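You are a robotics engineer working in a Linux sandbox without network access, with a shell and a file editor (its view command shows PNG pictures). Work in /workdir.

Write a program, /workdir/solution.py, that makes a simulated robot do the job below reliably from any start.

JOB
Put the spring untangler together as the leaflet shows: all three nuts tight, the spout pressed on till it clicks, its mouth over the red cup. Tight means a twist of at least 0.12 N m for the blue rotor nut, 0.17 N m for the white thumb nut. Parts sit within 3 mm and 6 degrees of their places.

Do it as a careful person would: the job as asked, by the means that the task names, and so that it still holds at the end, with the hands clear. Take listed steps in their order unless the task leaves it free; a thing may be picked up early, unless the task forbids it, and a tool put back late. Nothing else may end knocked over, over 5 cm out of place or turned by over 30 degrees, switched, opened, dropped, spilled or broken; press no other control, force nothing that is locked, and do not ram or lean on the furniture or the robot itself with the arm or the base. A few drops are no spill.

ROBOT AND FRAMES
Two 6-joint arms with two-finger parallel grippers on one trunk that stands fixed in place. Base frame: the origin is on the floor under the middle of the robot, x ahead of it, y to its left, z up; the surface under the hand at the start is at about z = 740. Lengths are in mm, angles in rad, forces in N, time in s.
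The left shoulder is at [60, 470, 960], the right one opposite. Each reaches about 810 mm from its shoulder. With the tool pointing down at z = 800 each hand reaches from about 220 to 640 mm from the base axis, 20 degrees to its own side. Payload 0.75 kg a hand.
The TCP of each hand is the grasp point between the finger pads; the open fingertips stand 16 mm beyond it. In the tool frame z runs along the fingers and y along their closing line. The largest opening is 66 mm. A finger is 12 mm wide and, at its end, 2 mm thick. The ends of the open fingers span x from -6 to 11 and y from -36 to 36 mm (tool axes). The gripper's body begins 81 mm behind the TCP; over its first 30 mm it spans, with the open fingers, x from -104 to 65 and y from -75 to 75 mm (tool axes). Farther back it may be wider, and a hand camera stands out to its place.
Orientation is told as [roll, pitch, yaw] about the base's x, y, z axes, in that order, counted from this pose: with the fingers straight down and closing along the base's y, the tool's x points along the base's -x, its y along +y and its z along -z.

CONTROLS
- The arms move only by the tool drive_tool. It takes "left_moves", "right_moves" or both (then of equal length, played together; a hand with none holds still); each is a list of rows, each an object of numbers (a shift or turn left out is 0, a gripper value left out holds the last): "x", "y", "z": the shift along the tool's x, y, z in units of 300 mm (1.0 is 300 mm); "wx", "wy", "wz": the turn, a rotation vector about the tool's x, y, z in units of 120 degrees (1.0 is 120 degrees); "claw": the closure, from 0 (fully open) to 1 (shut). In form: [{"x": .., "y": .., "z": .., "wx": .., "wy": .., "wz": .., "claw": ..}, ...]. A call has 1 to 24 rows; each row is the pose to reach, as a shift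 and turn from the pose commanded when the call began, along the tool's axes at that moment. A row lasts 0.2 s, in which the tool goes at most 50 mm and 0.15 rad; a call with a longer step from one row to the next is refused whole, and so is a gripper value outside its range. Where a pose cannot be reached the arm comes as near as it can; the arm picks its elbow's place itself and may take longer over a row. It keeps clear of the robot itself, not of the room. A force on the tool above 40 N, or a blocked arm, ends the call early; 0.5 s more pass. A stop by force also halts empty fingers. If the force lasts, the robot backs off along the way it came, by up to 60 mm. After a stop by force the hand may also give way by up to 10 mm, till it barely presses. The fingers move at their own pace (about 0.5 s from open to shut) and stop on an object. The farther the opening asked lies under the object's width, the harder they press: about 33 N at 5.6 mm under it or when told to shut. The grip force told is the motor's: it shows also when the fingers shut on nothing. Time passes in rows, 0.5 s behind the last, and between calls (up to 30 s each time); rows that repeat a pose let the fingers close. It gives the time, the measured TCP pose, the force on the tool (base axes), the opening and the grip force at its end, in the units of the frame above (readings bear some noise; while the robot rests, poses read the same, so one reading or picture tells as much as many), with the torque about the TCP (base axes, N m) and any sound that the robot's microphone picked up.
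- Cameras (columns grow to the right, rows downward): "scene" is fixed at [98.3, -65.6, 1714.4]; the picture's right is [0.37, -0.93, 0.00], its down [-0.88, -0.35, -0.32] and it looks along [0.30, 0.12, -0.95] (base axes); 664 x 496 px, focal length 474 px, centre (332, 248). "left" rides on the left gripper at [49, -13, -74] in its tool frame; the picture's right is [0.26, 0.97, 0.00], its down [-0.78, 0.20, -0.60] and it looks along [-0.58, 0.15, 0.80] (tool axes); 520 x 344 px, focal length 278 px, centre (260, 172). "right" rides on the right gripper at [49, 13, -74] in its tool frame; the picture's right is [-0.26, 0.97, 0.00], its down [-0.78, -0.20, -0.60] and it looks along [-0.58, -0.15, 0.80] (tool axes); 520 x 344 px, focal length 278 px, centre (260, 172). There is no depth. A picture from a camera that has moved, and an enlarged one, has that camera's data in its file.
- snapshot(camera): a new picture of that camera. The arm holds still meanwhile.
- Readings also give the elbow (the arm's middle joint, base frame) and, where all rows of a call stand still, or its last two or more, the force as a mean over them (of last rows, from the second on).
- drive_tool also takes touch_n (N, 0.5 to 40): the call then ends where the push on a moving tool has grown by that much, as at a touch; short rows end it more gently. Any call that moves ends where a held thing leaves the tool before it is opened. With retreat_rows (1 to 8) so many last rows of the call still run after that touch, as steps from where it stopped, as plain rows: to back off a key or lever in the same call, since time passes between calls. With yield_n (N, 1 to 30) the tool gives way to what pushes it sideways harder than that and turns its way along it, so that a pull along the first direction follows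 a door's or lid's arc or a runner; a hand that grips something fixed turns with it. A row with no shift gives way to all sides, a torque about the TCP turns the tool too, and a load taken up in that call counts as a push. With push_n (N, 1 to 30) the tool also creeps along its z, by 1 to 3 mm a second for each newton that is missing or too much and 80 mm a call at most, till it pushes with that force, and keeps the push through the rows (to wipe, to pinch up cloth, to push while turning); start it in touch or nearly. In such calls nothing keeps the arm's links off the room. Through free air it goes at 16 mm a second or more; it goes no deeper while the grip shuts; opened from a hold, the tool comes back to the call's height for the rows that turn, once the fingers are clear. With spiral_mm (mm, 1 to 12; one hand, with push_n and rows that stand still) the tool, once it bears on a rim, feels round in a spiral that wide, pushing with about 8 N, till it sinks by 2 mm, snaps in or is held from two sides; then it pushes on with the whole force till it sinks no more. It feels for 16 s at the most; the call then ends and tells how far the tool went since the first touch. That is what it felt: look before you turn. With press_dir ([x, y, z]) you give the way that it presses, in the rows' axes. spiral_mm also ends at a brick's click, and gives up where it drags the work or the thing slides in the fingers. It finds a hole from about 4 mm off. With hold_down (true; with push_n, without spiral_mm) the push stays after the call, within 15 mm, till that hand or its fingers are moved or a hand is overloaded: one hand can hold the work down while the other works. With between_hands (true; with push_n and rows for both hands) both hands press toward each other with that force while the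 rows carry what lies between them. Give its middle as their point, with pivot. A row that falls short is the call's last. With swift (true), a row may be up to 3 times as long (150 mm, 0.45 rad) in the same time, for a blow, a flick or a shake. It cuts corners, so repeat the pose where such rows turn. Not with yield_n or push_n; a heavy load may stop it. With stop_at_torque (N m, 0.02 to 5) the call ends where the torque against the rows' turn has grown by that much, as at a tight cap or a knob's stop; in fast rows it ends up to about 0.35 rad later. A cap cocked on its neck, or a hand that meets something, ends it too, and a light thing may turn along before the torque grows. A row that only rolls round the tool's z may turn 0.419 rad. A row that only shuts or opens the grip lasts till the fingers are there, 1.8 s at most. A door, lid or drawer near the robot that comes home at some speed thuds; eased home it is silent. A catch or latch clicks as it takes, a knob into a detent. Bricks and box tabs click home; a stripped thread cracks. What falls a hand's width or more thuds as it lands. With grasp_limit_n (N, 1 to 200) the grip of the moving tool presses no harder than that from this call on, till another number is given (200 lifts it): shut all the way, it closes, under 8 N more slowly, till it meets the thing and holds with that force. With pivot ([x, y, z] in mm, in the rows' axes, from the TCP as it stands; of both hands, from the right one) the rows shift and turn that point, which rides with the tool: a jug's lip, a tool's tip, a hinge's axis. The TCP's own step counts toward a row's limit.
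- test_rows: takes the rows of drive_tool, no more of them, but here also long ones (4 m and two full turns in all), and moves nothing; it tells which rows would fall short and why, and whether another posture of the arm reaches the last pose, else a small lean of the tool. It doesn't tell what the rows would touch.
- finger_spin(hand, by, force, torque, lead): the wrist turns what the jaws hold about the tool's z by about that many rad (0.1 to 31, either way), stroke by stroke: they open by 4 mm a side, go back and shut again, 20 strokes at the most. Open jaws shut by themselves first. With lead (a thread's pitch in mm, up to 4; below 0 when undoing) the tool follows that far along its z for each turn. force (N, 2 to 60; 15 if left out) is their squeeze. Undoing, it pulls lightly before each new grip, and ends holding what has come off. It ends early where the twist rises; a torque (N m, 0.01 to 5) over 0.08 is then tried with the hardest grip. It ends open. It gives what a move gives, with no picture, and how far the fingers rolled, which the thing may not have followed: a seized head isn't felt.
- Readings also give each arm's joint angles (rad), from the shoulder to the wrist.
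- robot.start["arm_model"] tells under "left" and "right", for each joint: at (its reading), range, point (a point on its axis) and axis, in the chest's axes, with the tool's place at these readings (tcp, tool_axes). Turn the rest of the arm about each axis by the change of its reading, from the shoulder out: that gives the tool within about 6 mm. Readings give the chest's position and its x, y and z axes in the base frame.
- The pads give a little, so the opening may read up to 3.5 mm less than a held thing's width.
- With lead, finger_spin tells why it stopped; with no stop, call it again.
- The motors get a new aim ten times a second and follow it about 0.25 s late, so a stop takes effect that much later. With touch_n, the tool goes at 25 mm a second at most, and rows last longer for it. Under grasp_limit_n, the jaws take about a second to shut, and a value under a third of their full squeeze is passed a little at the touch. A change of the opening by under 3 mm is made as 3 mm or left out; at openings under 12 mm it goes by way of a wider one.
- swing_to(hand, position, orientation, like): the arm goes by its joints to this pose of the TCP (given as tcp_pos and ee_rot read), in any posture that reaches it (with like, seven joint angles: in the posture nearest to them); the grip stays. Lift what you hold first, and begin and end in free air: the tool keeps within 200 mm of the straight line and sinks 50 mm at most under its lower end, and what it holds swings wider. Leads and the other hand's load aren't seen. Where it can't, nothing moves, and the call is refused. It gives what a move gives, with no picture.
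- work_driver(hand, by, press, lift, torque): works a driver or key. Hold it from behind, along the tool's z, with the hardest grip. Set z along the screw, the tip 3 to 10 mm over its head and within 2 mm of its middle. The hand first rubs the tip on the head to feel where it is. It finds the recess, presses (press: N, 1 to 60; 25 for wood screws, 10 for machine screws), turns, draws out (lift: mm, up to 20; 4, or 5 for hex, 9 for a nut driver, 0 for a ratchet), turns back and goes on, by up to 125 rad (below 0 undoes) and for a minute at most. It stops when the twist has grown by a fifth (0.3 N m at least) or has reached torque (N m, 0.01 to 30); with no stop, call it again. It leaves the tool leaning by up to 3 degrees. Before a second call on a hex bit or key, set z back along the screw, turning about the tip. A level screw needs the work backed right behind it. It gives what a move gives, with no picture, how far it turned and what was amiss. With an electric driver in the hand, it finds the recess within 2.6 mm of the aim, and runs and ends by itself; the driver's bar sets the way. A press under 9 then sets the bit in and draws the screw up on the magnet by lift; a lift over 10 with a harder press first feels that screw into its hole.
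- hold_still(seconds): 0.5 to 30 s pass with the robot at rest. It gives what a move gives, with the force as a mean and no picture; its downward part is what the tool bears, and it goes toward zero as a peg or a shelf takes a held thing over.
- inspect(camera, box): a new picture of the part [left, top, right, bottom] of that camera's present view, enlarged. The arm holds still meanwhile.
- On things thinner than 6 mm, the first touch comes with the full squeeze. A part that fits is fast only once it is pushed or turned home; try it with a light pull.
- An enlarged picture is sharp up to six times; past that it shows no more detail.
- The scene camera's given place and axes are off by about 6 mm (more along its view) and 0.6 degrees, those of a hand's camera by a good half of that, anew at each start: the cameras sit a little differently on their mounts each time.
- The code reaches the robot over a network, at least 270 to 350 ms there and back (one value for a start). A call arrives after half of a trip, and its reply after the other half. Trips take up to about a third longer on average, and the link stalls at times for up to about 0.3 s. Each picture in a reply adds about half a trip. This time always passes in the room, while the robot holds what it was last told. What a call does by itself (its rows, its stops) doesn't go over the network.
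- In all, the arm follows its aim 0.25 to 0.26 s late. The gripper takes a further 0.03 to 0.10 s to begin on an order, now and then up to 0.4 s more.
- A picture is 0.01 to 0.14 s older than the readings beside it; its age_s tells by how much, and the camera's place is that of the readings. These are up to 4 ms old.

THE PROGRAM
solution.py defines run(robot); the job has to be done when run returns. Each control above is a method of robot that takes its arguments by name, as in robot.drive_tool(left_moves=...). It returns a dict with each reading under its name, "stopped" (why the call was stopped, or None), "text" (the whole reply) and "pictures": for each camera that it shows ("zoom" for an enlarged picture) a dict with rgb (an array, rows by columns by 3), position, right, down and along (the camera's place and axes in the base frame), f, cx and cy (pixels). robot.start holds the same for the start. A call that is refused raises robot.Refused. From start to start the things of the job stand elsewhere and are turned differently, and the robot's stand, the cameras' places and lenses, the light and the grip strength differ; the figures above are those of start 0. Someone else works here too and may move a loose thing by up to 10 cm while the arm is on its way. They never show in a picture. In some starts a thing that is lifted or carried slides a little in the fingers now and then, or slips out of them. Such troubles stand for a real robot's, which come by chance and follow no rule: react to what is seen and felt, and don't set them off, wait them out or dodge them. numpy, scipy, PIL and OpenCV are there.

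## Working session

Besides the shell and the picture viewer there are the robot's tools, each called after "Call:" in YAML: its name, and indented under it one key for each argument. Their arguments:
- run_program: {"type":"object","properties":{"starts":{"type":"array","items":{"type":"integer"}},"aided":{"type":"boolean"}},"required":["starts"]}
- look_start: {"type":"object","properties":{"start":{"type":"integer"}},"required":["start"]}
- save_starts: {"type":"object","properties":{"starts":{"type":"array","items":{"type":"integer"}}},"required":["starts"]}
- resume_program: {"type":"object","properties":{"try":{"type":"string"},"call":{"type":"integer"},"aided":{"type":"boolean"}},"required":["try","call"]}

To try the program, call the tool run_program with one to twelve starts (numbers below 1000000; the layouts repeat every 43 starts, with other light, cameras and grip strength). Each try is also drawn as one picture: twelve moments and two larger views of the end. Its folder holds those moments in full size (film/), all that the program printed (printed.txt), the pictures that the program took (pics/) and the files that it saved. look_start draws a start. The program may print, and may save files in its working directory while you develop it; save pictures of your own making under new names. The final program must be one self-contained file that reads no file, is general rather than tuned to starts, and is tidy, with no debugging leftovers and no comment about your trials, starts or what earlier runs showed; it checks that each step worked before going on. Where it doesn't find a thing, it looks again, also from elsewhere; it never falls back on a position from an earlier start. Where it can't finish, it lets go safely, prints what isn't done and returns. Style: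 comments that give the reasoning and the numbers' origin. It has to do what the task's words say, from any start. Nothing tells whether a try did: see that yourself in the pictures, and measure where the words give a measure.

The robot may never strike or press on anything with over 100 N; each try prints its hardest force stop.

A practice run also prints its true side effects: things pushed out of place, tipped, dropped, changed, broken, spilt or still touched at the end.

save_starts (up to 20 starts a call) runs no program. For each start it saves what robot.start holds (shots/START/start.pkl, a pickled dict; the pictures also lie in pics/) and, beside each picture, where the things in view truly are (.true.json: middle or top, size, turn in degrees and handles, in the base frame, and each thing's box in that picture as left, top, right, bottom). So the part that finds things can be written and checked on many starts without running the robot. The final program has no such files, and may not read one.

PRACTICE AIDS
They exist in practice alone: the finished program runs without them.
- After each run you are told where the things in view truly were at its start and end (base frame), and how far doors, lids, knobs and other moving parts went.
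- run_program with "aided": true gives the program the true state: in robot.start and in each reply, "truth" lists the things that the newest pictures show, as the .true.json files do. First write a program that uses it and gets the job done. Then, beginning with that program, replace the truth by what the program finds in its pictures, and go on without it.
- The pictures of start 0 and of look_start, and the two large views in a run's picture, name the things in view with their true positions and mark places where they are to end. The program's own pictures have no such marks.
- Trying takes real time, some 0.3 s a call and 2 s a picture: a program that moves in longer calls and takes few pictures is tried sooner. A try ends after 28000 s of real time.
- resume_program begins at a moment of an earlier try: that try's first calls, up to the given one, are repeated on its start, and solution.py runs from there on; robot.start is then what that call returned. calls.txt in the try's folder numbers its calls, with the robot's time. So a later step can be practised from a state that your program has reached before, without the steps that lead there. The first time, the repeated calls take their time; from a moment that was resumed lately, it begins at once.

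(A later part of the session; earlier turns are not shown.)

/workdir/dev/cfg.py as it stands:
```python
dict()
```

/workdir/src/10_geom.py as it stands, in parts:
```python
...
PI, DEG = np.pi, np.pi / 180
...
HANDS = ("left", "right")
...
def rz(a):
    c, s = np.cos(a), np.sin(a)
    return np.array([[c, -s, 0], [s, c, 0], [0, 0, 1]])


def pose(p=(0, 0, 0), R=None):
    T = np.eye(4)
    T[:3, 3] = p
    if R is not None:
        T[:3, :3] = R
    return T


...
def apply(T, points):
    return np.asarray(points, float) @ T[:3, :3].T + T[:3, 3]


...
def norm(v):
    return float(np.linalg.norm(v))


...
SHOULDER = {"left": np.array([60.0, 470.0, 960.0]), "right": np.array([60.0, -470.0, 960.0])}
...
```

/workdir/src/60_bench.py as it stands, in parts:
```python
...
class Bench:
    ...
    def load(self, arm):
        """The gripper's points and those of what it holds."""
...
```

```bash
cd /workdir && cat src/70_fitting.py src/80_job.py; cat dev/full.py
```

```text
# ----------------------------------------------------------------------------- fitting the parts

# Farthest from a shoulder, along the table, that the upright tool works over the rods' tips.
UPRIGHT_REACH = 552.0
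# The task asks for 0.12 and 0.17 N m. The wrist's friction takes up to 0.1 N m of what its motor
# reads, and the rest is margin.
TWIST = {"blue nut": 0.28, "white nut": 0.33}
# A nut slides down its rod to this height over its seat; there the thread, of 1 mm pitch, takes it.
THREAD, PITCH = 5.8, 1.0
# How far over its seat a part is brought before it is turned or pressed home.
STAND_OFF = {"blue nut": THREAD, "white nut": THREAD, "spout": 4.0}
# Where a part is tried, round the place that the pictures give for it.
PECKS = [np.zeros(3)] * 4 + [rz(2.4 * k) @ (0.7 + 0.1 * k, 0, 0) for k in range(8)]


class Fitter(Hands):
    """The things that are done to the base."""

    # Drawing the base into reach.

    def overreach(self, B):
        """How far the places that need an upright tool lie beyond the nearer arm's reach."""
        places = apply(B, [(0, ROD_Y, 0), (0, -ROD_Y, 0), (SPIGOT_X, 0, 0), (0, 0, 0)])[:, :2]
        far = np.min([np.linalg.norm(places - at[:2], axis=1) for at in SHOULDER.values()], axis=0)
        return far.max() - UPRIGHT_REACH

    def plan_drag(self):
        """The grip, the base's new pose, and the loose parts that would be in its way."""
        B = self.base.T

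        def distance(points, shift):
            local = apply(inv(pose(shift) @ B), points)[:, :2]
            return np.linalg.norm(local - local.clip(PLATE.min(0), PLATE.max(0)), axis=1).min()

        def in_way(points, shift, passing, final):
            now = distance(points, np.zeros(3)) - 1.5
            return (distance(points, shift) < min(final, now) or any(
                distance(points, t * shift) < min(passing, now) for t in (0.15, 0.35, 0.55, 0.8)))
        fixed = self.room([self.base, *self.loose()]).tree.data
        fixed = fixed[np.linalg.norm(fixed[:, :2] - B[:2, 3], axis=1) < 400][::3]
        loose = [(p, apply(p.T, skin(p.name)[::7])) for p in self.loose()]
        plans = []
        for shift in np.mgrid[-260:61:12, -220:221:12, 0:1].reshape(3, -1).T.astype(float):
            over = self.overreach(pose(shift) @ B)
            if -45 < over < -8 and not in_way(fixed, shift, 14, 14):
                blockers = [p for p, points in loose if in_way(points, shift, 12, 20)]
                plans.append((len(blockers) + norm(shift) / 90 + over / 40, shift, blockers))
        fitted = [apply(B @ A, shape.skin()) for shape, A in self.body(self.base)[1:]]
        grips = self.grips(self.base, B, self.room([self.base], fitted), lift=0)
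        best = (np.inf,)
        for cost, shift, blockers in sorted(plans, key=lambda plan: plan[0])[:60]:
            room = self.room([self.base, *blockers])
            for grip in grips:
                if cost + 0.4 * grip.cost >= best[0]:
                    break
                tools = [pose(t * shift) @ B @ grip.G for t in (0.3, 0.7, 1.15)]
                tools.append(backed(tools[-1], HOVER))
                worst = max(grip.cost, *(strain(grip.arm, T)[0] for T in tools))
                if cost + 0.4 * worst < best[0] and all(
                        room.clearance(T, gripper(grip.hold.opening)) > 6 for T in tools):
                    best = cost + 0.4 * worst, grip, pose(shift) @ B, blockers
        if len(best) == 1:
            raise Trouble("there is no way to draw the base into reach")
        return best[1:]

    def drag(self, grip, goal):
        """The base weighs more than a hand may lift, but it slides with 10 to 20 N."""
        arm, planned = grip.arm, self.base.T
        self.reach_for(self.base, grip)
        if norm((self.base.T - planned)[:3, 3]) > 10:
            raise Trouble("the base has been moved")
        self.close(arm, self.base, grip.hold)
        H = inv(arm.tool()) @ self.base.T
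        shift = (goal[:3, 3] - self.base.T[:3, 3]) * (1, 1, 0)
        end, way = pose(shift) @ arm.tool(), unit(shift)
        for lead in (6, 12, 18, 24):                  # the soft arm trails its aim under the load
            reply = arm.slide(pose(lead * way) @ end, speed=6.0)
            if reply["stopped"] or (end[:3, 3] - arm.tool()[:3, 3]) @ way < 4:
                break
        arm.relax()
        moved = arm.tool() @ H
        self.base.T = flat(*moved[:2, 3], yaw_of(moved), self.base.T[2, 3])
        arm.open_to(grip.hold.opening)
        self.back_off(arm)
        self.check_base(arm, 4.0)

    def draw_base_near(self):
        for _ in range(5):
            if self.overreach(self.base.T) < 0:
                return
            grip, goal, blockers = self.plan_drag()
            log(f"  drawing the base by {(goal - self.base.T)[:2, 3].round()} mm with the "
                f"{grip.arm.hand} hand, past {[p.name for p in blockers]}")
            plate = np.mgrid[-66:135:8, -70:71:8, 0:100:99].reshape(3, -1).T
            self.reserved = np.vstack([apply(blend(self.base.T, goal, t), plate)
                                       for t in np.linspace(0, 1, 6)])
            for part in blockers:
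                if not (self.clear_away(part, goal) or self.make_room(part) and self.clear_away(part, goal)):
                    raise Trouble(f"the {part.name} can't be moved out of the base's way")
            self.reserved = np.zeros((0, 3))
            self.drag(grip, goal)
        raise Trouble("the base doesn't come into reach")

    # Putting a part on.

    def placings(self, part):
        """The grips with which a part can be put in its place."""
        holds = [hold for hold in usable_holds(part.name) if hold.fits]
        grips = self.grips(part, self.base.T @ part.place, self.room([part]), holds, part.turns,
                           part.hover)
        for grip in grips:                            # the camera looks to one side of its fingers
            grip.cost += 2 * (middle_of(part.name, inv(grip.G))[1] * MIRROR[grip.arm.hand] > 10)
        return grips

    def fetch(self, part):
        """Gets the part into a hand that can fit it; returns that arm."""
        for _ in range(7):
            placings, arm = self.placings(part), self.holder(part)
            costs = {(grip.arm, grip.hold): grip.cost for grip in placings}
            if not placings:
                raise Trouble(f"no hand can get to the place of the {part.name}")
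            if arm and (arm, part.hold) in costs:
                return arm
            if arm:
                self.hand_over(part, arm, placings)
                continue
            self.uncover(part)
            grips = self.grips(part, part.T, self.room([part]))
            ways = [(grip.cost + costs.get((grip.arm, grip.hold), np.inf), grip) for grip in grips]
            # The spout lies on its side, so it has to change hands to be held from above.
            if part.name == "spout":
                ways += [(grip.cost + self.meeting(grip, placings)[0], grip) for grip in grips[:30]]
            cost, grip = min(ways, key=lambda way: way[0], default=(np.inf, None))
            if cost < np.inf:
                self.pick_up(part, grip)
            elif not (self.shift(part, self.takers(part)) or self.make_room(part)
                      or self.shift(part, [])):
                raise Trouble(f"no hand can get at the {part.name}")
        raise Trouble(f"the {part.name} doesn't get to a hand that can fit it")

    def put_on(self, part, arm):
        """Brings the held part over its place and lowers it there.

        The hand strays by up to 1.5 mm on its way down, more than the holes allow. So where the
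        part comes to rest too high, it is lifted a little and tried again, later also round about.
        """
        T = self.carried(part, self.grip_of(arm), self.base.T @ part.place, self.room(), part.turns,
                         part.hover)
        if T is None:
            self.put_away(arm, self.takers(part))
            raise Trouble(f"the {part.name} lay badly in the fingers")
        part.place, depth = inv(self.base.T) @ T, STAND_OFF.get(part.name, 0.0)

        def tool(height, aside=np.zeros(3)):
            return pose(aside + height * UP) @ self.base.T @ part.place @ inv(arm.holding[1])

        def height():
            return (arm.tool() @ arm.holding[1] - self.base.T @ part.place)[2, 3]
        self.travel(arm, tool(part.hover))
        if not self.look_at_base(arm, 1.0):
            self.check_base(arm, 4.0)
            self.travel(arm, tool(part.hover))
        rest = part.entry
        for k, aside in enumerate(PECKS):
            if k % 3 == 0:
                self.measure_held(arm)
            self.slide(arm, tool(rest + 4), speed=6.0)
            if k % 3 == 0:
                self.look_at_base(arm, 1.0)
            arm.home_in(tool(rest + 2.5, aside), arm.holding[1][:3, 3], across=0.5, height=1.5,
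                        degrees=1.2, tries=10)
            if arm.dip(height() - max(rest - 3, depth + 1)):
                self.lower(arm, tool(depth))
                self.measure_held(arm)                # it may have given way in the fingers
            rest = min(height(), part.entry + 2)
            log("  peck", k, gap(self.base.T @ part.place, arm.tool() @ arm.holding[1])[:3])  #DEV
            if rest < depth + 2.2:
                return
        raise Trouble(f"the {part.name} doesn't go on")

    def press_home(self, part, arm):
        """Presses straight down, harder and harder, until it clicks."""
        clicks = self.rig.clicks
        for force in range(8, 50, 4):
            stopped = arm.ease_to(arm.pressing(arm.q, force))["stopped"]
            log("  press", force, arm.force, gap(self.base.T @ part.place, arm.tool() @ arm.holding[1]))  #DEV
            if stopped or self.rig.clicks > clicks:
                break
        arm.relax()
        if self.rig.clicks == clicks:
            raise Trouble(f"the {part.name} hasn't clicked")

    def seat(self, part, arm, shift=1.5, degrees=2.5):
        """How a fitted part sits, as a six-vector from its place; None if it doesn't show."""
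        place = self.base.T @ part.place
        cov = spinless(part, spread([shift, shift, 3.0], degrees))
        found = self.close_view(arm.hand, part, raised(place, max(part.height, 0)), cov, 12)[1]
        log("  seat", part.name, found.edges, found.paint, found.count, gap(place, found.T) / ([1] * 3 + [DEG] * 3))  #DEV
        return gap(place, found.T) if found.count >= 20 and found.edges > 0.42 else None

    def confirm(self, part, arm):
        """Sees that a part sits within the task's 3 mm and 6 degrees. One view can mislead, so
        it takes three against it before the part counts as loose again."""
        seats = []
        for k in range(3):
            if k:
                self.look_from_above(arm, apply(self.base.T, part.place[:3, 3]))
            self.check_base(arm, 1.0)
            seat = self.seat(part, arm)
            if seat is not None:
                if norm(seat[:3] - max(part.height, 0) * UP) < 2.6 and norm(seat[3:]) < 5 * DEG:
                    return
                seats.append(seat)
        part.fitted = False
        part.T = self.base.T @ part.place @ nudge(np.median(seats, axis=0)) if seats else None
        if seats or not self.search([part]):
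            part.tight = False
            raise Trouble(f"the {part.name} doesn't sit right")
        part.fitted = True
        log(f"  the {part.name} was felt to go on, but doesn't show")

    # Nuts.

    def take_nut(self, part):
        """Puts the open fingers round a nut that is on its rod; returns the arm."""
        holds = [hold for hold in HOLDS[part.name] if hold.fits]
        grips = self.grips(part, self.base.T @ part.place, self.room([part]), holds)
        if not grips:
            raise Trouble(f"no hand can get to the {part.name}")
        arm, part.hold = grips[0].arm, grips[0].hold

        def tool():
            return self.base.T @ raised(part.place, max(part.height, 0)) @ grips[0].G
        arm.open_to(part.hold.opening, grasp_limit_n=200)
        self.travel(arm, backed(tool(), HOVER - 10))
        if not self.look_at_base(arm, 2.0):
            self.check_base(arm, 4.0)
            self.travel(arm, backed(tool(), HOVER - 10))
        # Counted turns tell its height better than a picture, unless it hasn't followed them.
        seat = self.seat(part, arm, shift=0.5, degrees=0.3)
        if seat is not None and abs(seat[2] - part.height) > 2:
            part.height = float(np.clip(seat[2], 0, THREAD))
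        self.slide(arm, backed(tool(), 20))
        arm.home_in(backed(tool(), 20), across=2, height=4, degrees=1.5)
        self.slide(arm, backed(tool(), 1), speed=5.0)
        return arm

    def centre_on(self, part, arm):
        """Sets the wrist's axis on the rod's, as it drifts a little with every stroke."""
        R, at = arm.tool()[:3, :3], raised(self.base.T @ part.place, max(part.height, 0)) @ part.hold.G
        before = arm.aim
        arm.home_in(pose(at[:3, 3], turn(np.cross(R[:, 2], -UP)) @ R), (0, 0, 10), across=1.0,
                    height=1.6, degrees=1.5, tries=8)
        if arm.aim is not before:
            arm.relax()

    def stroke(self, part, arm):
        """The wrist's angles between which the fingers, opened round a nut, keep clear."""
        points = self.room([part]).tree.data
        room = Room(points[points[:, 2] > arm.tool()[2, 3] - FINGER_TIP + 6])
        angles = np.arange(-2.8, 2.81, 0.1)
        cloud = gripper(part.hold.width + 6)
        clear = np.array([room.clearance(arm.tool(np.r_[arm.q[:5], a]), cloud) for a in angles])
        runs, _ = ndimage.label(clear > min(8.0, clear.max() - 1))
        run = runs[np.argmin(np.where(runs > 0, abs(angles - arm.q[5]), np.inf))]
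        # After three quarters of a turn each new grip centres the hand across the last one.
        return angles[runs == run][:48][[0, -1]][::MIRROR[arm.hand]]

    def tighten(self, part, arm, last):
        """Turns on in small steps with the hardest grip, until the twist is enough or the wrist
        is at `last`. Returns the twist."""
        way, step, twist = MIRROR[arm.hand], 0.015, 0.0
        arm.open_to(0, grasp_limit_n=200)
        arm.ease_to(arm.pressing(arm.q, 8))           # else the base turns along at 0.3 N m
        twists = []  #DEV
        while twist < TWIST[part.name] and way * (last - arm.aim[5]) > 0:
            before = arm.q[5]
            self.checked(arm, arm.roll_to(arm.aim[5] + way * step))
            twist = arm.twist()
            if twist > TWIST[part.name]:              # a single reading is noisy
                twist = np.mean([arm.twist() for _ in range(3) if arm.play([arm.aim] * 2)])
            twists.append((step, twist))  #DEV
            # As far as the wrist stays behind its aim, it winds up; that tells how hard the seat is.
            rate = max(STIFFNESS[5] * (1 - way * (arm.q[5] - before) / step), 0.8)
            step = np.clip((TWIST[part.name] + 0.02 - twist) / rate, 0.012, min(3 * step, 0.12))
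        log("  twists", np.array(twists).T.round(3))  #DEV
        arm.relax()
        return twist

    def screw(self, part, stop_short=0.0):
        """Turns a nut down, stroke by stroke, until it is tight or `stop_short` over its seat."""
        if part.tight or stop_short and part.height < stop_short + 0.1:
            return
        arm = self.take_nut(part)
        self.centre_on(part, arm)
        first, last = self.stroke(part, arm)
        way, opening, seated = MIRROR[arm.hand], part.hold.width + 6, part.height < 0.2
        log("  stroke", arm.hand, first, last)  #DEV
        while not part.tight and (not stop_short or part.height > stop_short + 0.1):
            if part.height < -4:
                raise Trouble(f"the {part.name} turns without getting tight")
            self.checked(arm, arm.roll_to(first, opening))
            self.centre_on(part, arm)
            if seated and not stop_short:
                twist = self.tighten(part, arm, last)
                part.tight, seated = twist >= TWIST[part.name], twist > 0.17 or part.height < -1.5
            else:
                left = (part.height - stop_short) * 2 * PI / PITCH if stop_short else np.inf
                # A light grip slips at about 0.2 N m, so a late stop does the thread no harm.
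                reply = arm.roll_to(first + way * min(abs(last - first), left), 0,
                                    0.4 if part.height > 1.3 else 0.15, grasp_limit_n=15,
                                    stop_at_torque=0.1)
                seated = bool(reply["stopped"]) and part.height < 2.5 or part.height < -1.5
            part.height -= PITCH * max(abs(arm.q[5] - first), 0.3) / (2 * PI)
            log("  turned", round(part.height, 2), seated, arm.twist(), arm.opening, (arm.tool() - self.base.T @ part.place)[:3, 3])  #DEV
            if abs(arm.opening - part.hold.width) > 3.5:
                raise Trouble(f"the fingers have lost the {part.name}")
        if part.tight:
            log(f"  tight: the wrist read {twist:.2f} N m")
            part.height = 0.0
        arm.open_to(opening, grasp_limit_n=200)
        self.back_off(arm)
        self.confirm(part, arm)


# ------------------------------------------------------------------------------------- the job

class Job(Fitter):
    """The leaflet's steps, and what is done when one goes wrong."""

    def steps(self):
        rotor, blue, drum, lid, white, twin, cup, spout, funnel = self.parts
        # One white nut alone would tip the lid, so the first waits just over its seat.
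        return [("calibrate the cameras on the base", self.calibrate),
                ("find the parts", self.survey),
                ("draw the base into reach", self.draw_base_near),
                ("put the rotor on", lambda: self.add(rotor)),
                ("screw the blue nut tight", lambda: self.add_nut(blue)),
                ("put the drum on", lambda: self.add(drum)),
                ("put the lid on", lambda: self.add(lid)),
                ("run the first white nut down", lambda: self.add_nut(white, 0.6)),
                ("screw the second white nut tight", lambda: self.add_nut(twin)),
                ("screw the first white nut tight", lambda: self.add_nut(white)),
                ("put the cup in its dish", lambda: self.add(cup)),
                ("press the spout on", lambda: self.add(spout)),
                ("put the funnel in its socket", lambda: self.add(funnel)),
                ("look the work over", self.look_over)]

    def survey(self):
        for part in self.search([self.board, *self.parts]):
            log(f"  the {part.name} doesn't show yet")

    def add(self, part):
        """Fits a part, unless that is done, and sees that it sits right."""
        arm = self.takers(part)[0]
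        if not part.fitted:
            self.choose(part)
            if not self.placings(part):
                self.draw_base_near()
            arm = self.fetch(part)
            self.put_on(part, arm)
            if part.name == "spout":
                self.press_home(part, arm)
            part.fitted, part.height = True, THREAD * (part.name in TWIST)
            self.let_go(arm)
            self.back_off(arm)
        self.confirm(part, arm)

    def add_nut(self, part, stop_short=0.0):
        if not part.fitted:
            self.add(part)
        self.screw(part, stop_short)

    def choose(self, part):
        """Makes sure that the part's whereabouts are known; of two alike, it gets the handier."""
        if self.holder(part):
            return
        shoulder = SHOULDER[self.takers(part)[0].hand]
        alike = [p for p in self.loose() if p.name == part.name]
        if alike:
            nearest = min(alike, key=lambda p: norm(p.T[:3, 3] - shoulder))
            part.T, nearest.T = nearest.T, part.T
        elif self.search([part]):
            raise Trouble(f"the {part.name} is nowhere to be seen")

    def look_over(self):
        """The parts that a later step might have brushed against."""
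        for part in self.parts[-3:]:
            self.add(part)

    def withdraw(self, arm):
        """Gets a hand out of whatever it is in or on."""
        if self.room().clearance(arm.tool(), self.load(arm)) > 15 and above_table(
                arm.tool(), self.load(arm)) > 15 and not self.other(arm).holding:
            return
        arm.relax()
        if arm.holding:
            self.slide(arm, raised(arm.tool(), 32), speed=6.0)
        else:
            arm.open_to(arm.opening + 8, grasp_limit_n=200)
            self.back_off(arm)

    def recover(self, afresh):
        """Frees the hands, with `afresh` also of what they hold, and takes stock."""
        self.reserved = np.zeros((0, 3))
        for arm in sorted(self.arms.values(), key=lambda arm: bool(arm.holding)):
            self.withdraw(arm)
            if arm.holding and afresh:
                self.put_away(arm, self.takers(arm.holding[0]))
            if not arm.holding:
                self.park(arm)
        if self.calibrated:
            self.review()

    def review(self):
        """Something has moved, so other things may have, too."""
        lost = [p for p in self.parts if not p.fitted and not self.holder(p) and p.T is None]
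        for arm in self.arms.values():
            self.park(arm)
        for part in [self.base, *self.loose()]:
            found = self.close_view("scene", part, part.T, resting(part, part.T, 1.0), 12)[1]
            if not convincing(part.name, found):
                lost.append(part)
        self.search(lost)

    def persist(self, step):
        for attempt in range(6):
            try:
                if attempt:
                    self.recover(afresh=attempt % 2 == 0)
                step()
                return True
            except Trouble as trouble:
                log(f"  {trouble}")
        return False

    def leave(self):
        """Sets down what is still held and takes the hands away."""
        for arm in sorted(self.arms.values(), key=lambda arm: bool(arm.holding)):
            for move in (self.withdraw, lambda arm: arm.holding and self.put_away(arm, []), self.park):
                try:
                    move(arm)
                except Trouble as trouble:
                    log(f"  {trouble}")


def run(robot):
    job = Job(robot)
    steps = job.steps()
    while steps:
        log(steps[0][0])
        if not job.persist(steps[0][1]):
            break
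        steps.pop(0)
    job.leave()
    log("Not done: " + "; ".join(title for title, _ in steps) if steps else "All done.")
def check_truth(job):
    """Compares the believed poses of the loose parts with the truth."""
    ts = [t for t in DBG['truth'] if t['name'] in NAMES]
    b = [t for t in ts if NAMES[t['name']] == 'base']
    if not b or job.base.T is None: return
    E = job.base.T @ inv(true_pose(b[0])); out = []
    for p in job.loose() + [job.board] * (job.board.T is not None):
        c = [apply(E, t['centre']) for t in ts if NAMES[t['name']] == p.name]
        if c: out.append('%s %.0f/%.0f' % (p.name, min(norm(x - middle_of(p.name, p.T)) for x in c), tilt_of(p.T) / DEG))
    log('   off/tilt:', ', '.join(out))
def go_on(job, first, last=99):
    steps = job.steps(); k = first
    try:
        while k < min(len(steps), last):
            job.next_step = k; checkpoint(job); log('STEP', k, steps[k][0])
            if not job.persist(steps[k][1]): break
            if k == 1: draw_map(job, 'map.png'); check_truth(job)
            k += 1
        job.leave()
    except Exception:
        log(traceback.format_exc()[-1500:])
    log('END at step', k, 'of', len(steps)); finish()
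def run(robot):
    cfg = eval(open('/workdir/dev/cfg.py').read())
    if cfg.get('resume'):
        job = restore(robot, *cfg['resume']); go_on(job, job.next_step, cfg.get('last', 99))
    else: go_on(Job(robot), 0, cfg.get('last', 99))
```

```bash
cd /workdir && cat dev/debug.py dev/fake.py dev/exp6.py dev/tr.sh dev/sh.py build.sh; ls runs; ls runs/025_start9 | head -30
```

```text
# ============================================================ development only
import pickle, time, os, sys, traceback
np.set_printoptions(suppress=True, linewidth=200, precision=2)
NAMES = {'untangler base': 'base', 'orange rotor': 'rotor', 'clear drum': 'drum', 'black drum lid': 'lid', 'red catch cup': 'cup',
         'yellow funnel': 'funnel', 'blue rotor nut': 'blue nut', 'white thumb nut': 'white nut', 'grey outlet spout': 'spout', 'peg board': 'board'}
DBG = dict(n=0, truth=[], fits=0, t=0, trace=open('trace.txt', 'w'), t0=time.time(), rec=[])
def tr(*a): print('[%d]' % DBG['n'], *a, file=DBG['trace'], flush=True)
def log(*a): print('[%d t%.0f r%.0f]' % (DBG['n'], DBG['t'], time.time() - DBG['t0']), *a, flush=True); tr('#', *a)
_call = Rig.call
def call(self, name, **k):
    r = _call(self, name, **k); DBG['n'] += 1; DBG['t'] = r.get('t', DBG['t'])
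    if r.get('truth'): DBG['truth'] = r['truth']
    for h, a in self.arms.items():
        if h + '_moves' in k or k.get('hand') == h:
            T = a.tool(); tr(name[:5], h[0], len(k.get(h + '_moves', [])), T[:3, 3].round(1), 'F', a.force, 'M', a.torque, 'o', a.opening, r.get(h + '_finger_force'),
                             {x: y for x, y in k.items() if 'moves' not in x} or '', r['stopped'] or '')
    head = r['text'].split('\nt:')[0] if not r['text'].startswith('t:') else ''
    extra = [l for l in r['text'].split('\n') if not l.startswith(('t:', 'left', 'right', 'chest', 'truth', 'taken')) and 'times;' not in l and l.strip()]
    if extra and name not in ('snapshot', 'inspect'): tr('   TEXT', ' | '.join(extra)[:600])
    return r
Rig.call = call
_fit = fit
def fit(pictures, body, prior, cov, others=(), **k):
    t0 = time.time(); f = _fit(pictures, body, prior, cov, others, **k); p = pictures[0]
    name = next((n for n, s in SHAPES.items() if s is body[0][0]), 'fingers')
    if DBG.get('quiet'): return f
    g = gap(prior, f.T); DBG['fits'] += 1
    tr('   fit', name, p.camera, 'f%d' % p.f, 'e%.2f p%.2f n%d' % (f.edges, f.paint, f.count), g[:3], g[3:] / DEG, f.T[:3, 3], '%.1fs' % (time.time() - t0))
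    im = p.rgb.copy()
    for u in Sight(p, body, f.T, others).uv.round().astype(int): im[u[1], u[0]] = (255, 0, 255)
    os.makedirs('fits', exist_ok=True); cv2.imwrite('fits/%04d_%s.jpg' % (DBG['n'], name.replace(' ', '')), im[..., ::-1], [1, 92])
    if DBG.get('keep') and name not in ('fingers',):
        import copy; q = copy.copy(p); q.cache = {}; nm = {id(s): n for n, s in SHAPES.items()}
        q = dict(q.__dict__); q['blinds'] = [(nm.get(id(s), p.opening), A) for s, A in p.blinds]
        DBG['rec'].append((DBG['n'], name, q, [(nm[id(s)], A) for s, A in body], f.T, prior, cov, [(nm[id(s)], A) for s, A in others]))
    return f
def true_pose(t):
    name = NAMES[t['name']]; R = rz(t['yaw'] * DEG)
    if name == 'base': return pose(np.array([*t['centre'][:2], 740]) - R @ [34, 0, 0], R)
    return pose((*t['centre'][:2], t['foot_top_z'][0]), R)
def show_truth(job, *names):
    ts = [t for t in DBG['truth'] if t['name'] in NAMES]; b = [t for t in ts if NAMES[t['name']] == 'base']
    for t in ts:
        if NAMES[t['name']] in names and b: log('   TRUE', NAMES[t['name']], apply(inv(true_pose(b[0])), t['centre']).round(1), 'tilt', t['tilt'], 'z', np.array(t['foot_top_z']) - 740, 'yaw', t['yaw'] - b[0]['yaw'])
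def stub_survey(job):
    for arm in job.arms.values(): arm.follow(np.linspace(arm.q, arm.joints(PARKED[arm.hand]), 8)[1:])
    p = job.rig.snapshot('scene'); truth = [t for t in DBG['truth'] if t['name'] in NAMES]; job.clutter.carve(p)
    job.base.T = true_pose([t for t in truth if NAMES[t['name']] == 'base'][0]); B0 = job.base.T
    z = job.rig.close_up('scene', apply(B0, skin('base')[::50]), 20)
    f = fit([z], alone('base'), B0, seen_from(z.told, B0, 6, .6) + spread(1, 1)); job.clutter.explain(apply(B0, skin('base')))
    wide = job.calibrate([(z, inv(z.pose) @ f.T, f.information)]); job.rig.place(p); job.clutter = Clutter()
    for w in [p] + wide: job.clutter.carve(w); w.cache.clear()
    E = job.base.T @ inv(B0)
    for t in truth:
        if NAMES[t['name']] in ('base', 'spout'): continue
        part = next(q for q in job.parts + [job.board] if q.name == NAMES[t['name']] and q.T is None); part.T = levelled(part.name, E @ true_pose(t))
    for q, T in job.things(): job.clutter.explain(apply(T, skin(q.name)))
def draw_map(job, name):
    im = np.zeros((620, 1120, 3), np.uint8); P = job.room().tree.data[1:]; P = P[np.argsort(P[:, 2])]
    u, v = (520 - P[:, 1]).astype(int).clip(0, 1117), (760 - P[:, 0]).astype(int).clip(0, 617)
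    c = cv2.applyColorMap(((P[:, 2] - 740).clip(0, 255)).astype(np.uint8)[:, None], cv2.COLORMAP_TURBO)[:, 0]
    for a, b in product((0, 1, 2), repeat=2): im[v + a, u + b] = c
    cv2.imwrite(name, im)
def finish():
    if DBG['rec']: pickle.dump(DBG['rec'], open('fits.pkl', 'wb'))
class _P(pickle.Pickler):
    def persistent_id(self, o):
        if o is DBG.get('robot'): return ('robot',)
        if isinstance(o, type) and globals().get(o.__name__) is o and o.__module__ == Job.__module__: return ('g', o.__name__)
        if isinstance(o, Shape): return next((('shape', n) for n, s in SHAPES.items() if s is o), None)
        if isinstance(o, Hold): return next((('hold', n, i) for n, hs in HOLDS.items() for i, h in enumerate(hs) if h is o), None)
class _U(pickle.Unpickler):
    def persistent_load(self, k):
        return DBG['robot'] if k[0] == 'robot' else globals()[k[1]] if k[0] == 'g' else SHAPES[k[1]] if k[0] == 'shape' else HOLDS[k[1]][min(k[2], len(HOLDS[k[1]]) - 1)]
def checkpoint(job):
    DBG['robot'] = job.rig.robot
    for p in list(job.rig.lenses.values()) + list(getattr(job, 'views', [])): p.cache.clear()
    _P(open('state_%d.pkl' % DBG['n'], 'wb')).dump(job)
def restore(robot, run, n):
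    DBG['robot'] = robot; DBG['n'] = n
    return _U(open('/workdir/runs/%s/state_%d.pkl' % (run, n), 'rb')).load()
DBG['homes'] = []
_home, _play = Arm.home_in, Arm.play
def play(self, aims, *a, **k):
    q, aim = self.q.copy(), self.aim.copy(); r = _play(self, aims, *a, **k)
    if DBG.get('homing') is not None: DBG['homing'].append((q, aim, self.aim.copy(), self.q.copy()))
    return r
def home_in(self, T, *a, **k):
    DBG['homing'] = []; ok = _home(self, T, *a, **k)
    DBG['homes'].append((DBG['n'], self.hand, self.joints(T, self.q), ok, a, k, DBG['homing'])); tr('   home', ok, len(DBG['homing'])); DBG['homing'] = None
    pickle.dump(DBG['homes'], open('homes.pkl', 'wb')); return ok
Arm.play, Arm.home_in = play, home_in
DBG['moves'] = []
_follow = Arm.follow
def follow(self, path, *a, **k):
    q0, aim0 = self.q.copy(), self.aim.copy(); r = _follow(self, path, *a, **k)
    DBG['moves'].append((DBG['n'], self.hand, q0, aim0, np.array(path), self.aim.copy(), self.q.copy(), r['stopped'], sys._getframe(1).f_code.co_name, sys._getframe(3).f_code.co_name))
    pickle.dump(DBG['moves'], open('moves.pkl', 'wb')); return r
Arm.follow = follow
exec(open('/workdir/dev/lib.py').read())
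import json
NAMES = {'untangler base': 'base', 'orange rotor': 'rotor', 'clear drum': 'drum', 'black drum lid': 'lid', 'red catch cup': 'cup',
         'yellow funnel': 'funnel', 'blue rotor nut': 'blue nut', 'white thumb nut': 'white nut', 'grey outlet spout': 'spout', 'peg board': 'board'}
class Fake:
    class Refused(Exception): pass
    def __init__(s,k):
        d=pickle.load(open('/workdir/runs/024_start%d/mosaic.pkl'%k,'rb')); s.start=d['start']; s.wide=d['wide']; s.truth=[t for t in d['truth'] if t['name'] in NAMES]
        s.big=np.vstack([np.hstack([d['tiles'][i,j]['rgb'] for i in range(4)]) for j in range(4)]); s.t00=d['tiles'][0,0]; s.n=0
    def snapshot(s,camera): return dict(pictures={'scene':s.wide},stopped=None)
    def inspect(s,camera,box):
        s.n+=1; l,t,r,b=box; h,w=s.wide['rgb'].shape[:2]; z=w/(r-l); H=int(round((b-t)*z)); k=s.big.shape[1]/w
        M=np.array([[k/z,0,k*l+0.5*k/z-0.5],[0,k/z,k*t+0.5*k/z-0.5]])
        im=cv2.warpAffine(s.big,M,(w,H),flags=cv2.INTER_CUBIC|cv2.WARP_INVERSE_MAP)
        return dict(pictures={'zoom':dict(s.wide,rgb=im,f=s.wide['f']*z,cx=(s.wide['cx']-l)*z,cy=(s.wide['cy']-t)*z)},stopped=None)
def nut_truth(job, arm, part):
    job.rig.call('snapshot', camera=arm.hand)
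    at = apply(job.base.T, part.place[:3, 3])
    ts = sorted([t for t in DBG['truth'] if t['name'] == 'white thumb nut'], key=lambda t: norm(np.array(t['centre']) - at))
    b = [t for t in DBG['truth'] if t['name'] == 'untangler base']; l = [t for t in DBG['truth'] if t['name'] == 'black drum lid']
    return 'nut yaw %.0f z %s' % (ts[0]['yaw'], ts[0]['foot_top_z'][0]) + (' base %s %.0f' % (b[0]['centre'][:2], b[0]['yaw']) if b else '') + (' lid tilt %s' % l[0]['tilt'] if l else '')
def ladder(job, part, torques, way=1, speed=0.06):
    arm = job.take_nut(part); job.centre_on(part, arm); first, last = job.stroke(part, arm)
    if way < 0: first, last = last, first
    job.checked(arm, arm.roll_to(first, 30)); job.centre_on(part, arm)
    arm.open_to(0, grasp_limit_n=200); log('start', nut_truth(job, arm, part), 'q5 %.3f' % arm.q[5], arm.opening)
    for t in torques:
        for k in range(3):
            q0 = arm.q[5]; r = arm.roll_to(last, step=speed, stop_at_torque=t); part.height -= way * abs(arm.q[5] - q0) / 2 / PI
            log('  t', t, 'stop' if r['stopped'] else 'END', 'turned %.0f deg' % ((arm.q[5] - q0) / DEG), 'h %.2f' % part.height, 'tw %.2f' % arm.twist(), 'o', arm.opening, (arm.tool() - job.base.T @ part.place)[:3, 3], nut_truth(job, arm, part))
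            if r['stopped']: break
            job.checked(arm, arm.roll_to(first, 30)); job.centre_on(part, arm); arm.open_to(0, grasp_limit_n=200)
    arm.relax(); arm.open_to(30); job.back_off(arm)
def run(robot):
    job = restore(robot, '025_start4', 646); A, B = job.parts[4:6]
    try:
        job.add(B); job.screw(B, 0.6); checkpoint(job); log('CHECKPOINT')
        log('B'); ladder(job, B, [.1, .15, .2, .25, .25])
        log('A'); ladder(job, A, [.1, .15, .2, .25, .25, .3, .3, .35])
        log('B'); ladder(job, B, [.1, .15, .2, .25, .3, .35]); checkpoint(job); log('CHECKPOINT')
        log('undo A'); ladder(job, A, [.08, .12, .16, .2, .25], -1, 0.02)
    except Exception: log(traceback.format_exc()[-1500:])
#!/bin/bash
# tr.sh run from to [every]
awk -F'[][]' -v a=$2 -v b=$3 '($2>=a && $2<=b)' /workdir/runs/$1*/trace.txt | sed "s/drive //; s/grasp_limit_n/g/; s/stop_at_torque/st/; s/the torque grew.*/TQ/; s/  */ /g; s/\[ /[/g" | grep -v TEXT | cut -c1-170 | awk -v n=${4:-1} 'NR%n==0 || n==1'
import sys,glob,cv2,numpy as np
# usage: sh.py run cols scale pattern... 
run=sorted(glob.glob('/workdir/runs/%s*'%sys.argv[1]))[-1]; c=int(sys.argv[2]); k=float(sys.argv[3]); fs=[]
for p in sys.argv[4:]: fs+=sorted(glob.glob(run+'/'+p))
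ims=[cv2.resize(cv2.imread(f),None,fx=k,fy=k,interpolation=cv2.INTER_AREA) for f in fs]
h=max(i.shape[0] for i in ims); w=max(i.shape[1] for i in ims); M=np.zeros((h*((len(ims)+c-1)//c),w*c,3),np.uint8)
for j,(i,f) in enumerate(zip(ims,fs)):
    cv2.putText(i,f.split('/')[-1][:-4],(3,12),0,.45,(0,255,255)); M[(j//c)*h:(j//c)*h+i.shape[0],(j%c)*w:(j%c)*w+i.shape[1]]=i
cv2.imwrite('/workdir/pics/a.png',M); print(len(fs),M.shape)
#!/bin/bash
# build.sh [exp file]  -> solution.py (with debug hooks when an experiment is given)
cd /workdir; cat src/*.py > solution.py
if [ -n "$1" ]; then cat dev/debug.py "$@" >> solution.py; fi
python3 -m py_compile solution.py && wc -l solution.py
002_start1
003_start1
004_start1
005_start1
006_start1
007_start1
008_start1
009_start1
010_start1
010_start4
010_start8
011_start1
011_start4
012_start4
013_start1
013_start4
014_start4
015_start4
016_start4
017_start4
018_start4
019_start4
020_start4
021_start4
021_start8
022_start4
023_start4
024_start0
024_start11
024_start14
024_start15
024_start17
024_start2
024_start3
024_start6
024_start7
024_start8
025_start1
025_start4
025_start5
025_start9
026_start4
calls.txt
film
film.png
fits
homes.pkl
map.png
moves.pkl
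pics
printed.txt
solution.py
state_0.pkl
state_1064.pkl
state_1115.pkl
state_189.pkl
state_310.pkl
state_346.pkl
state_544.pkl
state_580.pkl
state_679.pkl
state_772.pkl
state_87.pkl
state_996.pkl
trace.txt
```

View /workdir/start0/pics/000_scene.png

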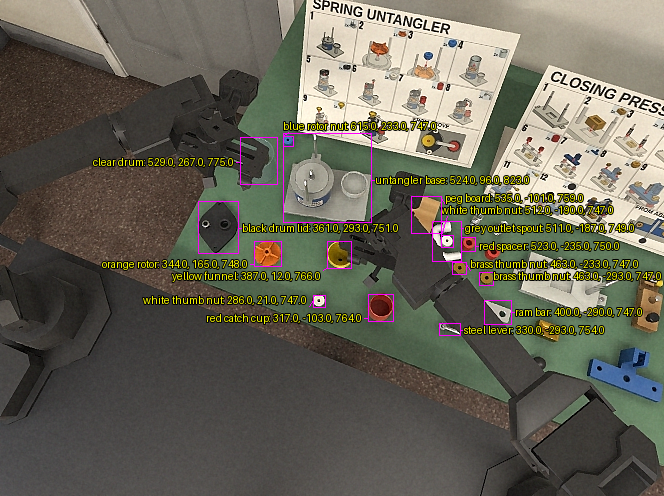

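```bash
cd /workdir && cat dev/lib.py | head -30; cat > dev/an6.py <<'E'
exec(open('/workdir/dev/fake.py').read())
for k in range(20):
    ts=json.load(open('/workdir/shots/%d/pics/000_scene.true.json'%k)) if 0 else None
    import glob
    f=[f for f in glob.glob('/workdir/shots/%d/**/*scene*.true.json'%k,recursive=True)][0]
    d=json.load(open(f)); ts=d if isinstance(d,list) else d['things']
    b=[t for t in ts if t['name']=='untangler base']
    if not b: print(k,'no base'); continue
    b=b[0]; R=rz(b['yaw']*DEG); B=pose(np.array([*b['centre'][:2],740])-R@[34,0,0],R)
    dd=lambda p:[int(norm((apply(B,p)-SHOULDER[h])[:2])) for h in HANDS]
    print(k,B[:2,3].round(),b['yaw'],'shaft',dd((0,0,0)),'dish',dd((92,0,0)),'rods',dd((0,52,0)),dd((0,-52,0)))
E
python3 dev/an6.py
```

```text
import glob, pickle, time, sys
for f in sorted(glob.glob('/workdir/src/*.py')): exec(compile(open(f).read(),f,'exec'))
np.set_printoptions(suppress=True,linewidth=200,precision=2)
def drawfit(pic,body,T,others=(),im=None,col=(255,0,255),k=1):
    s=Sight(pic,body,T,others)
    if im is None: im=cv2.resize(pic.rgb,None,fx=k,fy=k,interpolation=cv2.INTER_CUBIC)
    for u in s.uv:
        x,y=((u+.5)*k-.5).round().astype(int); im[y:y+k,x:x+k]=col
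    return im
def sheet(ims,name='/workdir/pics/a.png',c=3):
    h=max(i.shape[0] for i in ims); w=max(i.shape[1] for i in ims); M=np.zeros((h*((len(ims)+c-1)//c),w*c,3),np.uint8)
    for j,i in enumerate(ims): M[(j//c)*h:(j//c)*h+i.shape[0],(j%c)*w:(j%c)*w+i.shape[1]]=i
    cv2.imwrite(name,M[...,::-1])
def truebase(t):
    R=rz(t['yaw']*DEG); return pose(np.array([*t['centre'][:2],740])-R@[34,0,0],R)
def logged(builder):
    calls=[]; orig={n:getattr(Shape,n) for n in ('circle','line','cone')}
    def mk(n):
        def f(self,*a,**k): calls.append((n,a,k)); return orig[n](self,*a,**k)
        return f
    for n in orig: setattr(Shape,n,mk(n))
    try: s=builder()
    finally:
        for n in orig: setattr(Shape,n,orig[n])
    return s,calls
def prim_params(calls):
    out=[]
    for i,(n,a,k) in enumerate(calls):
        if n=='circle': out+=[(i,'z'),(i,'r'),(i,'x')]
        elif n=='line': out+=[(i,'z'),(i,'n')]
0 [517. 129.] -78.0 shaft [569, 753] dish [641, 697] rods [605, 793] [537, 714]
1 [517.  61.] -103.0 shaft [612, 700] dish [662, 620] rods [658, 726] [567, 677]
2 [491.  68.] -91.0 shaft [589, 689] dish [654, 618] rods [628, 722] [551, 658]
3 [540.   3.] -77.0 shaft [669, 674] dish [748, 630] rods [699, 719] [643, 630]
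4 [434.  51.] 6.0 shaft [561, 641] dish [619, 706] rods [520, 681] [604, 603]
5 [502.  98.] -83.0 shaft [577, 719] dish [648, 657] rods [614, 757] [543, 683]
6 [503.  46.] 59.0 shaft [613, 680] dish [600, 771] rods [563, 673] [664, 690]
7 [517. -38.] 117.0 shaft [683, 628] dish [595, 660] rods [672, 579] [699, 679]
8 [466.  79.] 87.0 shaft [563, 682] dish [508, 761] rods [525, 655] [604, 713]
9 [536.  97.] -91.0 shaft [604, 740] dish [663, 671] rods [646, 773] [563, 708]
10 [506.  23.] -94.0 shaft [631, 664] dish [695, 595] rods [671, 698] [593, 634]
11 [479. -35.] 89.0 shaft [656, 604] dish [589, 674] rods [623, 570] [691, 640]
12 [523.  85.] 180.0 shaft [602, 722] dish [534, 667] rods [636, 683] [570, 763]
13 [567.  21.] -111.0 shaft [677, 705] dish [715, 623] rods [726, 729] [629, 685]
14 [489.  14.] -3.0 shaft [626, 646] dish [695, 707] rods [591, 688] [663, 606]
15 [460. -30.] -90.0 shaft [640, 594] dish [714, 530] rods [674, 630] [609, 560]
16 [546.  10.] -148.0 shaft [669, 682] dish [652, 593] rods [719, 673] [618, 696]
17 [478.  15.] 81.0 shaft [617, 640] dish [564, 720] rods [577, 614] [658, 669]
18 [512. 117.] -97.0 shaft [573, 740] dish [626, 663] rods [618, 768] [529, 715]
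19 [501.  64.] -152.0 shaft [599, 692] dish [575, 608] rods [648, 674] [550, 714]
```

```bash
cd /workdir && cat runs/025_start9/printed.txt | cut -c1-200 | head -60; grep -n "left the tool" runs/025_start*/trace.txt | cut -c1-220
```

```text
[0 t0 r0] STEP 0 calibrate the cameras on the base
[86 t141 r115] calibrated on 1 + 16 + 13 views, which miss by 1.4 to 6.5 standard deviations
[87 t141 r118] STEP 1 find the parts
[189 t258 r245]   the board doesn't show yet
[189 t258 r245]    off/tilt: rotor 0/0, blue nut 1/0, drum 1/0, lid 1/0, white nut 0/0, white nut 1/0, cup 1/0, spout 3/87, funnel 1/0
[189 t258 r245] STEP 2 draw the base into reach
[189 t258 r249]   drawing the base by [-56. 140.] mm with the left hand, past ['drum']
[189 t258 r250]   moving the drum with the left hand
[207 t295 r276]   the drum has slipped out of the fingers
[232 t298 r303]   drawing the base by [-56. 140.] mm with the left hand, past ['drum']
[232 t298 r305]   moving the drum with the left hand
[285 t404 r379]   drawing the base by [ -8. 104.] mm with the left hand, past []
[310 t452 r419] STEP 3 put the rotor on
[341 t506 r460]   peck 0 [-0.11  0.3  -0.9 ]
[346 t512 r466]   seat rotor 0.8155245943332761 1.0 181 [-0.22 -0.1  -0.58  0.23  0.72 -1.53]
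[346 t512 r466] STEP 4 screw the blue nut tight
[346 t512 r468]   moving the blue nut with the right hand
[411 t614 r547]   peck 0 [ 0.21 -0.25  6.6 ]
[416 t620 r553]   seat blue nut 0.49484842095149567 0.9545454382896423 128 [ 0.56  0.12  7.77  0.68 -1.78  0.  ]
[421 t625 r558]   seat blue nut 0.41970566430445033 0.9545454382896423 128 [-0.13 -0.2   6.29  0.15 -0.01 -0.  ]
[428 t636 r564]   stroke left 0.6000000000000032 -0.9999999999999982
[430 t641 r569]   turned 5.55 False 0.02359291745270508 23.2 [-0.06 -0.07 25.34]
[432 t647 r576]   turned 5.3 False 0.021956059059685062 22.2 [-0.16 -0.45 25.53]
[434 t652 r582]   turned 5.04 False 0.053228303067159734 23.2 [-0.28 -0.06 25.42]
[436 t658 r588]   turned 4.79 False 0.001240169593394479 22.2 [-0.18 -0.18 25.32]
[438 t664 r594]   turned 4.54 False 0.03930274365161504 23.2 [-0.07 -0.07 26.02]
[445 t674 r602]   turned 4.28 False 0.02560855574019336 22.2 [-0.2   0.33 22.85]
[447 t682 r610]   turned 4.03 False 0.060091259998873936 23.2 [-0.3   0.22 22.55]
[449 t688 r616]   turned 3.78 False -0.013927643545282328 22.2 [-0.31  0.54 22.85]
[451 t694 r622]   turned 3.52 False 0.07245439279134688 23.2 [-0.23  0.22 22.82]
[453 t700 r628]   turned 3.27 False 0.027336184743611845 22.2 [-0.21 -0.48 22.72]
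[455 t705 r633]   turned 3.02 False 0.0934356611775613 23.2 [-0.33  0.4  22.42]
[457 t710 r639]   turned 2.76 False 0.021835952327997545 22.4 [-0.31  0.71 22.35]
[459 t717 r645]   turned 2.51 False 0.011729767460884026 23.2 [ 0.01  0.15 23.95]
[461 t722 r651]   turned 2.26 False 0.010493632006191678 22.8 [-0.12  0.24 24.01]
[463 t728 r657]   turned 2.0 False 0.046070640054041816 23.0 [-0.22  0.03 23.42]
[468 t737 r664]   turned 1.75 False -0.018241711318606666 22.8 [-0.19  0.9  19.92]
[473 t746 r670]   turned 1.5 False 0.015280133530977102 22.4 [-0.25  0.95 21.12]
[478 t756 r679]   turned 1.24 False 0.0642210476779353 23.2 [-0.41  0.34 21.15]
[480 t762 r688]   turned 0.99 False 0.06868410979896379 22.4 [-0.61  0.32 20.75]
[484 t771 r697]   turned 0.74 False 0.06823411568452345 23.2 [-0.16  0.   20.5 ]
[488 t780 r707]   turned 0.48 False 0.07156127786957323 22.4 [-0.33  0.24 18.75]
[492 t790 r718]   turned 0.23 False 0.051020118986061284 23.2 [-0.39 -0.66 18.96]
[501 t805 r733]   turned -0.02 False 0.06938470917317684 22.4 [-0.9   1.7  19.57]
[512 t822 r747]   turned -0.24 True -0.11125364236152402 22.2 [-0.5   0.52 19.05]
[538 t852 r787]   twists [[ 0.01  0.04  0.06  0.12  0.12  0.05  0.12  0.05]
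 [-0.07  0.04 -0.04  0.1   0.26  0.19  0.26  0.35]]
[539 t854 r790]   turned -0.31 True -0.09443951547094726 22.0 [-1.12  0.58 18.45]
[539 t854 r790]   tight: the wrist read 0.35 N m
[544 t860 r795]   seat blue nut 0.5450553985643207 0.9504914879798889 128 [ 0.65  0.45  1.75  1.03 -1.91  0.  ]
[544 t860 r795] STEP 5 put the drum on
[575 t904 r839]   peck 0 [-0.56 -0.51 -1.56]
[580 t910 r843]   seat drum 0.7581342703331723 0.17517857253551483 195 [ 0.33  0.14 -1.05  0.55 -0.09  0.  ]
[580 t910 r843] STEP 6 put the lid on
[595 t935 r861]   the lid has slipped out of the fingers
[674 t1048 r1000]   peck 0 [-0.64 -0.22 -1.13]
[679 t1054 r1006]   seat lid 0.7522825929471247 0.9572170376777649 192 [-0.3  -0.21 -0.75 -0.06  0.17  0.45]
[679 t1054 r1006] STEP 7 run the first white nut down
[712 t1111 r1065]   peck 0 [0.51 0.55 6.4 ]
[717 t1117 r1070]   seat white nut 0.5414592451001202 1.0 133 [ 0.08  0.42  5.78  1.48 -1.75  0.  ]
runs/025_start1/trace.txt:203:[225] drive l 24 [458.2 208.2 820.4] F [ 2.8 -1.4  0.3] M [0.14 0.12 0.09] o 0.0 25.4  stopped in row 24 (left hand): the held thing left the tool; the commanded pose is now the measured one
runs/025_start1/trace.txt:204:[225]    TEXT stopped in row 24 (left hand): the held thing left the tool; the commanded pose is now the measured one
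runs/025_start4/trace.txt:189:[192] drive l 7 [416.4 224.2 815.4] F [ 1.3 -0.4 -0.2] M [-0.05  0.15 -0.01] o 0.0 26.0  stopped in row 7 (left hand): the held thing left the tool; the commanded pose is now the measured on
runs/025_start4/trace.txt:190:[192]    TEXT stopped in row 7 (left hand): the held thing left the tool; the commanded pose is now the measured one
runs/025_start5/trace.txt:181:[188] drive l 21 [356.6 150.7 817.6] F [-0.6  1.7 -0.4] M [-0.2   0.01 -0.03] o 0.0 25.9  stopped in row 20 (left hand): the held thing left the tool; the commanded pose is now the measured 
runs/025_start5/trace.txt:182:[188]    TEXT stopped in row 20 (left hand): the held thing left the tool; the commanded pose is now the measured one
runs/025_start5/trace.txt:560:[452] drive l 23 [408.  185.2 949.4] F [-2.3  1.7 -1.2] M [-0.07 -0.13  0.06] o 0.0 25.8  stopped in row 5 (left hand): the held thing left the tool; the commanded pose is now the measured o
runs/025_start5/trace.txt:561:[452]    TEXT stops so far: 3, the hardest at 40 N | stopped in row 5 (left hand): the held thing left the tool; the commanded pose is now the measured one
runs/025_start9/trace.txt:182:[206] drive l 24 [558.7 219.5 946. ] F [ 5.  -3.1  1.7] M [ 0.18  0.16 -0.06] o 0.0 24.7  stopped in row 5 (left hand): the held thing left the tool; the commanded pose is now the measured o
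runs/025_start9/trace.txt:183:[206]    TEXT stopped in row 5 (left hand): the held thing left the tool; the commanded pose is now the measured one
runs/025_start9/trace.txt:246:[275] drive l 24 [431.2 193.8 814.2] F [-0.3  0.7  0.7] M [-0.09 -0.01  0.  ] o 0.0 25.4  stopped in row 19 (left hand): the held thing left the tool; the commanded pose is now the measured 
runs/025_start9/trace.txt:247:[275]    TEXT stopped in row 19 (left hand): the held thing left the tool; the commanded pose is now the measured one
runs/025_start9/trace.txt:647:[594] drive l 8 [321.4 189.9 790. ] F [-1.2  1.4 -0.3] M [-0.01  0.12  0.08] o 0.0 25.9  stopped in row 6 (left hand): the held thing left the tool; the commanded pose is now the measured on
runs/025_start9/trace.txt:648:[594]    TEXT stopped in row 6 (left hand): the held thing left the tool; the commanded pose is now the measured one
runs/025_start9/trace.txt:1031:[941] drive l 1 [454.  273.7 902.1] F [-1.2  1.3 -0.2] M [ 0.01 -0.12  0.  ] o 0.0 24.2  stopped in row 1 (left hand): the held thing left the tool; the commanded pose is now the measured o
runs/025_start9/trace.txt:1032:[941]    TEXT stopped in row 1 (left hand): the held thing left the tool; the commanded pose is now the measured one
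runs/025_start9/trace.txt:1033:[941] #   the left arm was stopped: stopped in row 1 (left hand): the held thing left the tool; the commanded pose is now the measured one
```

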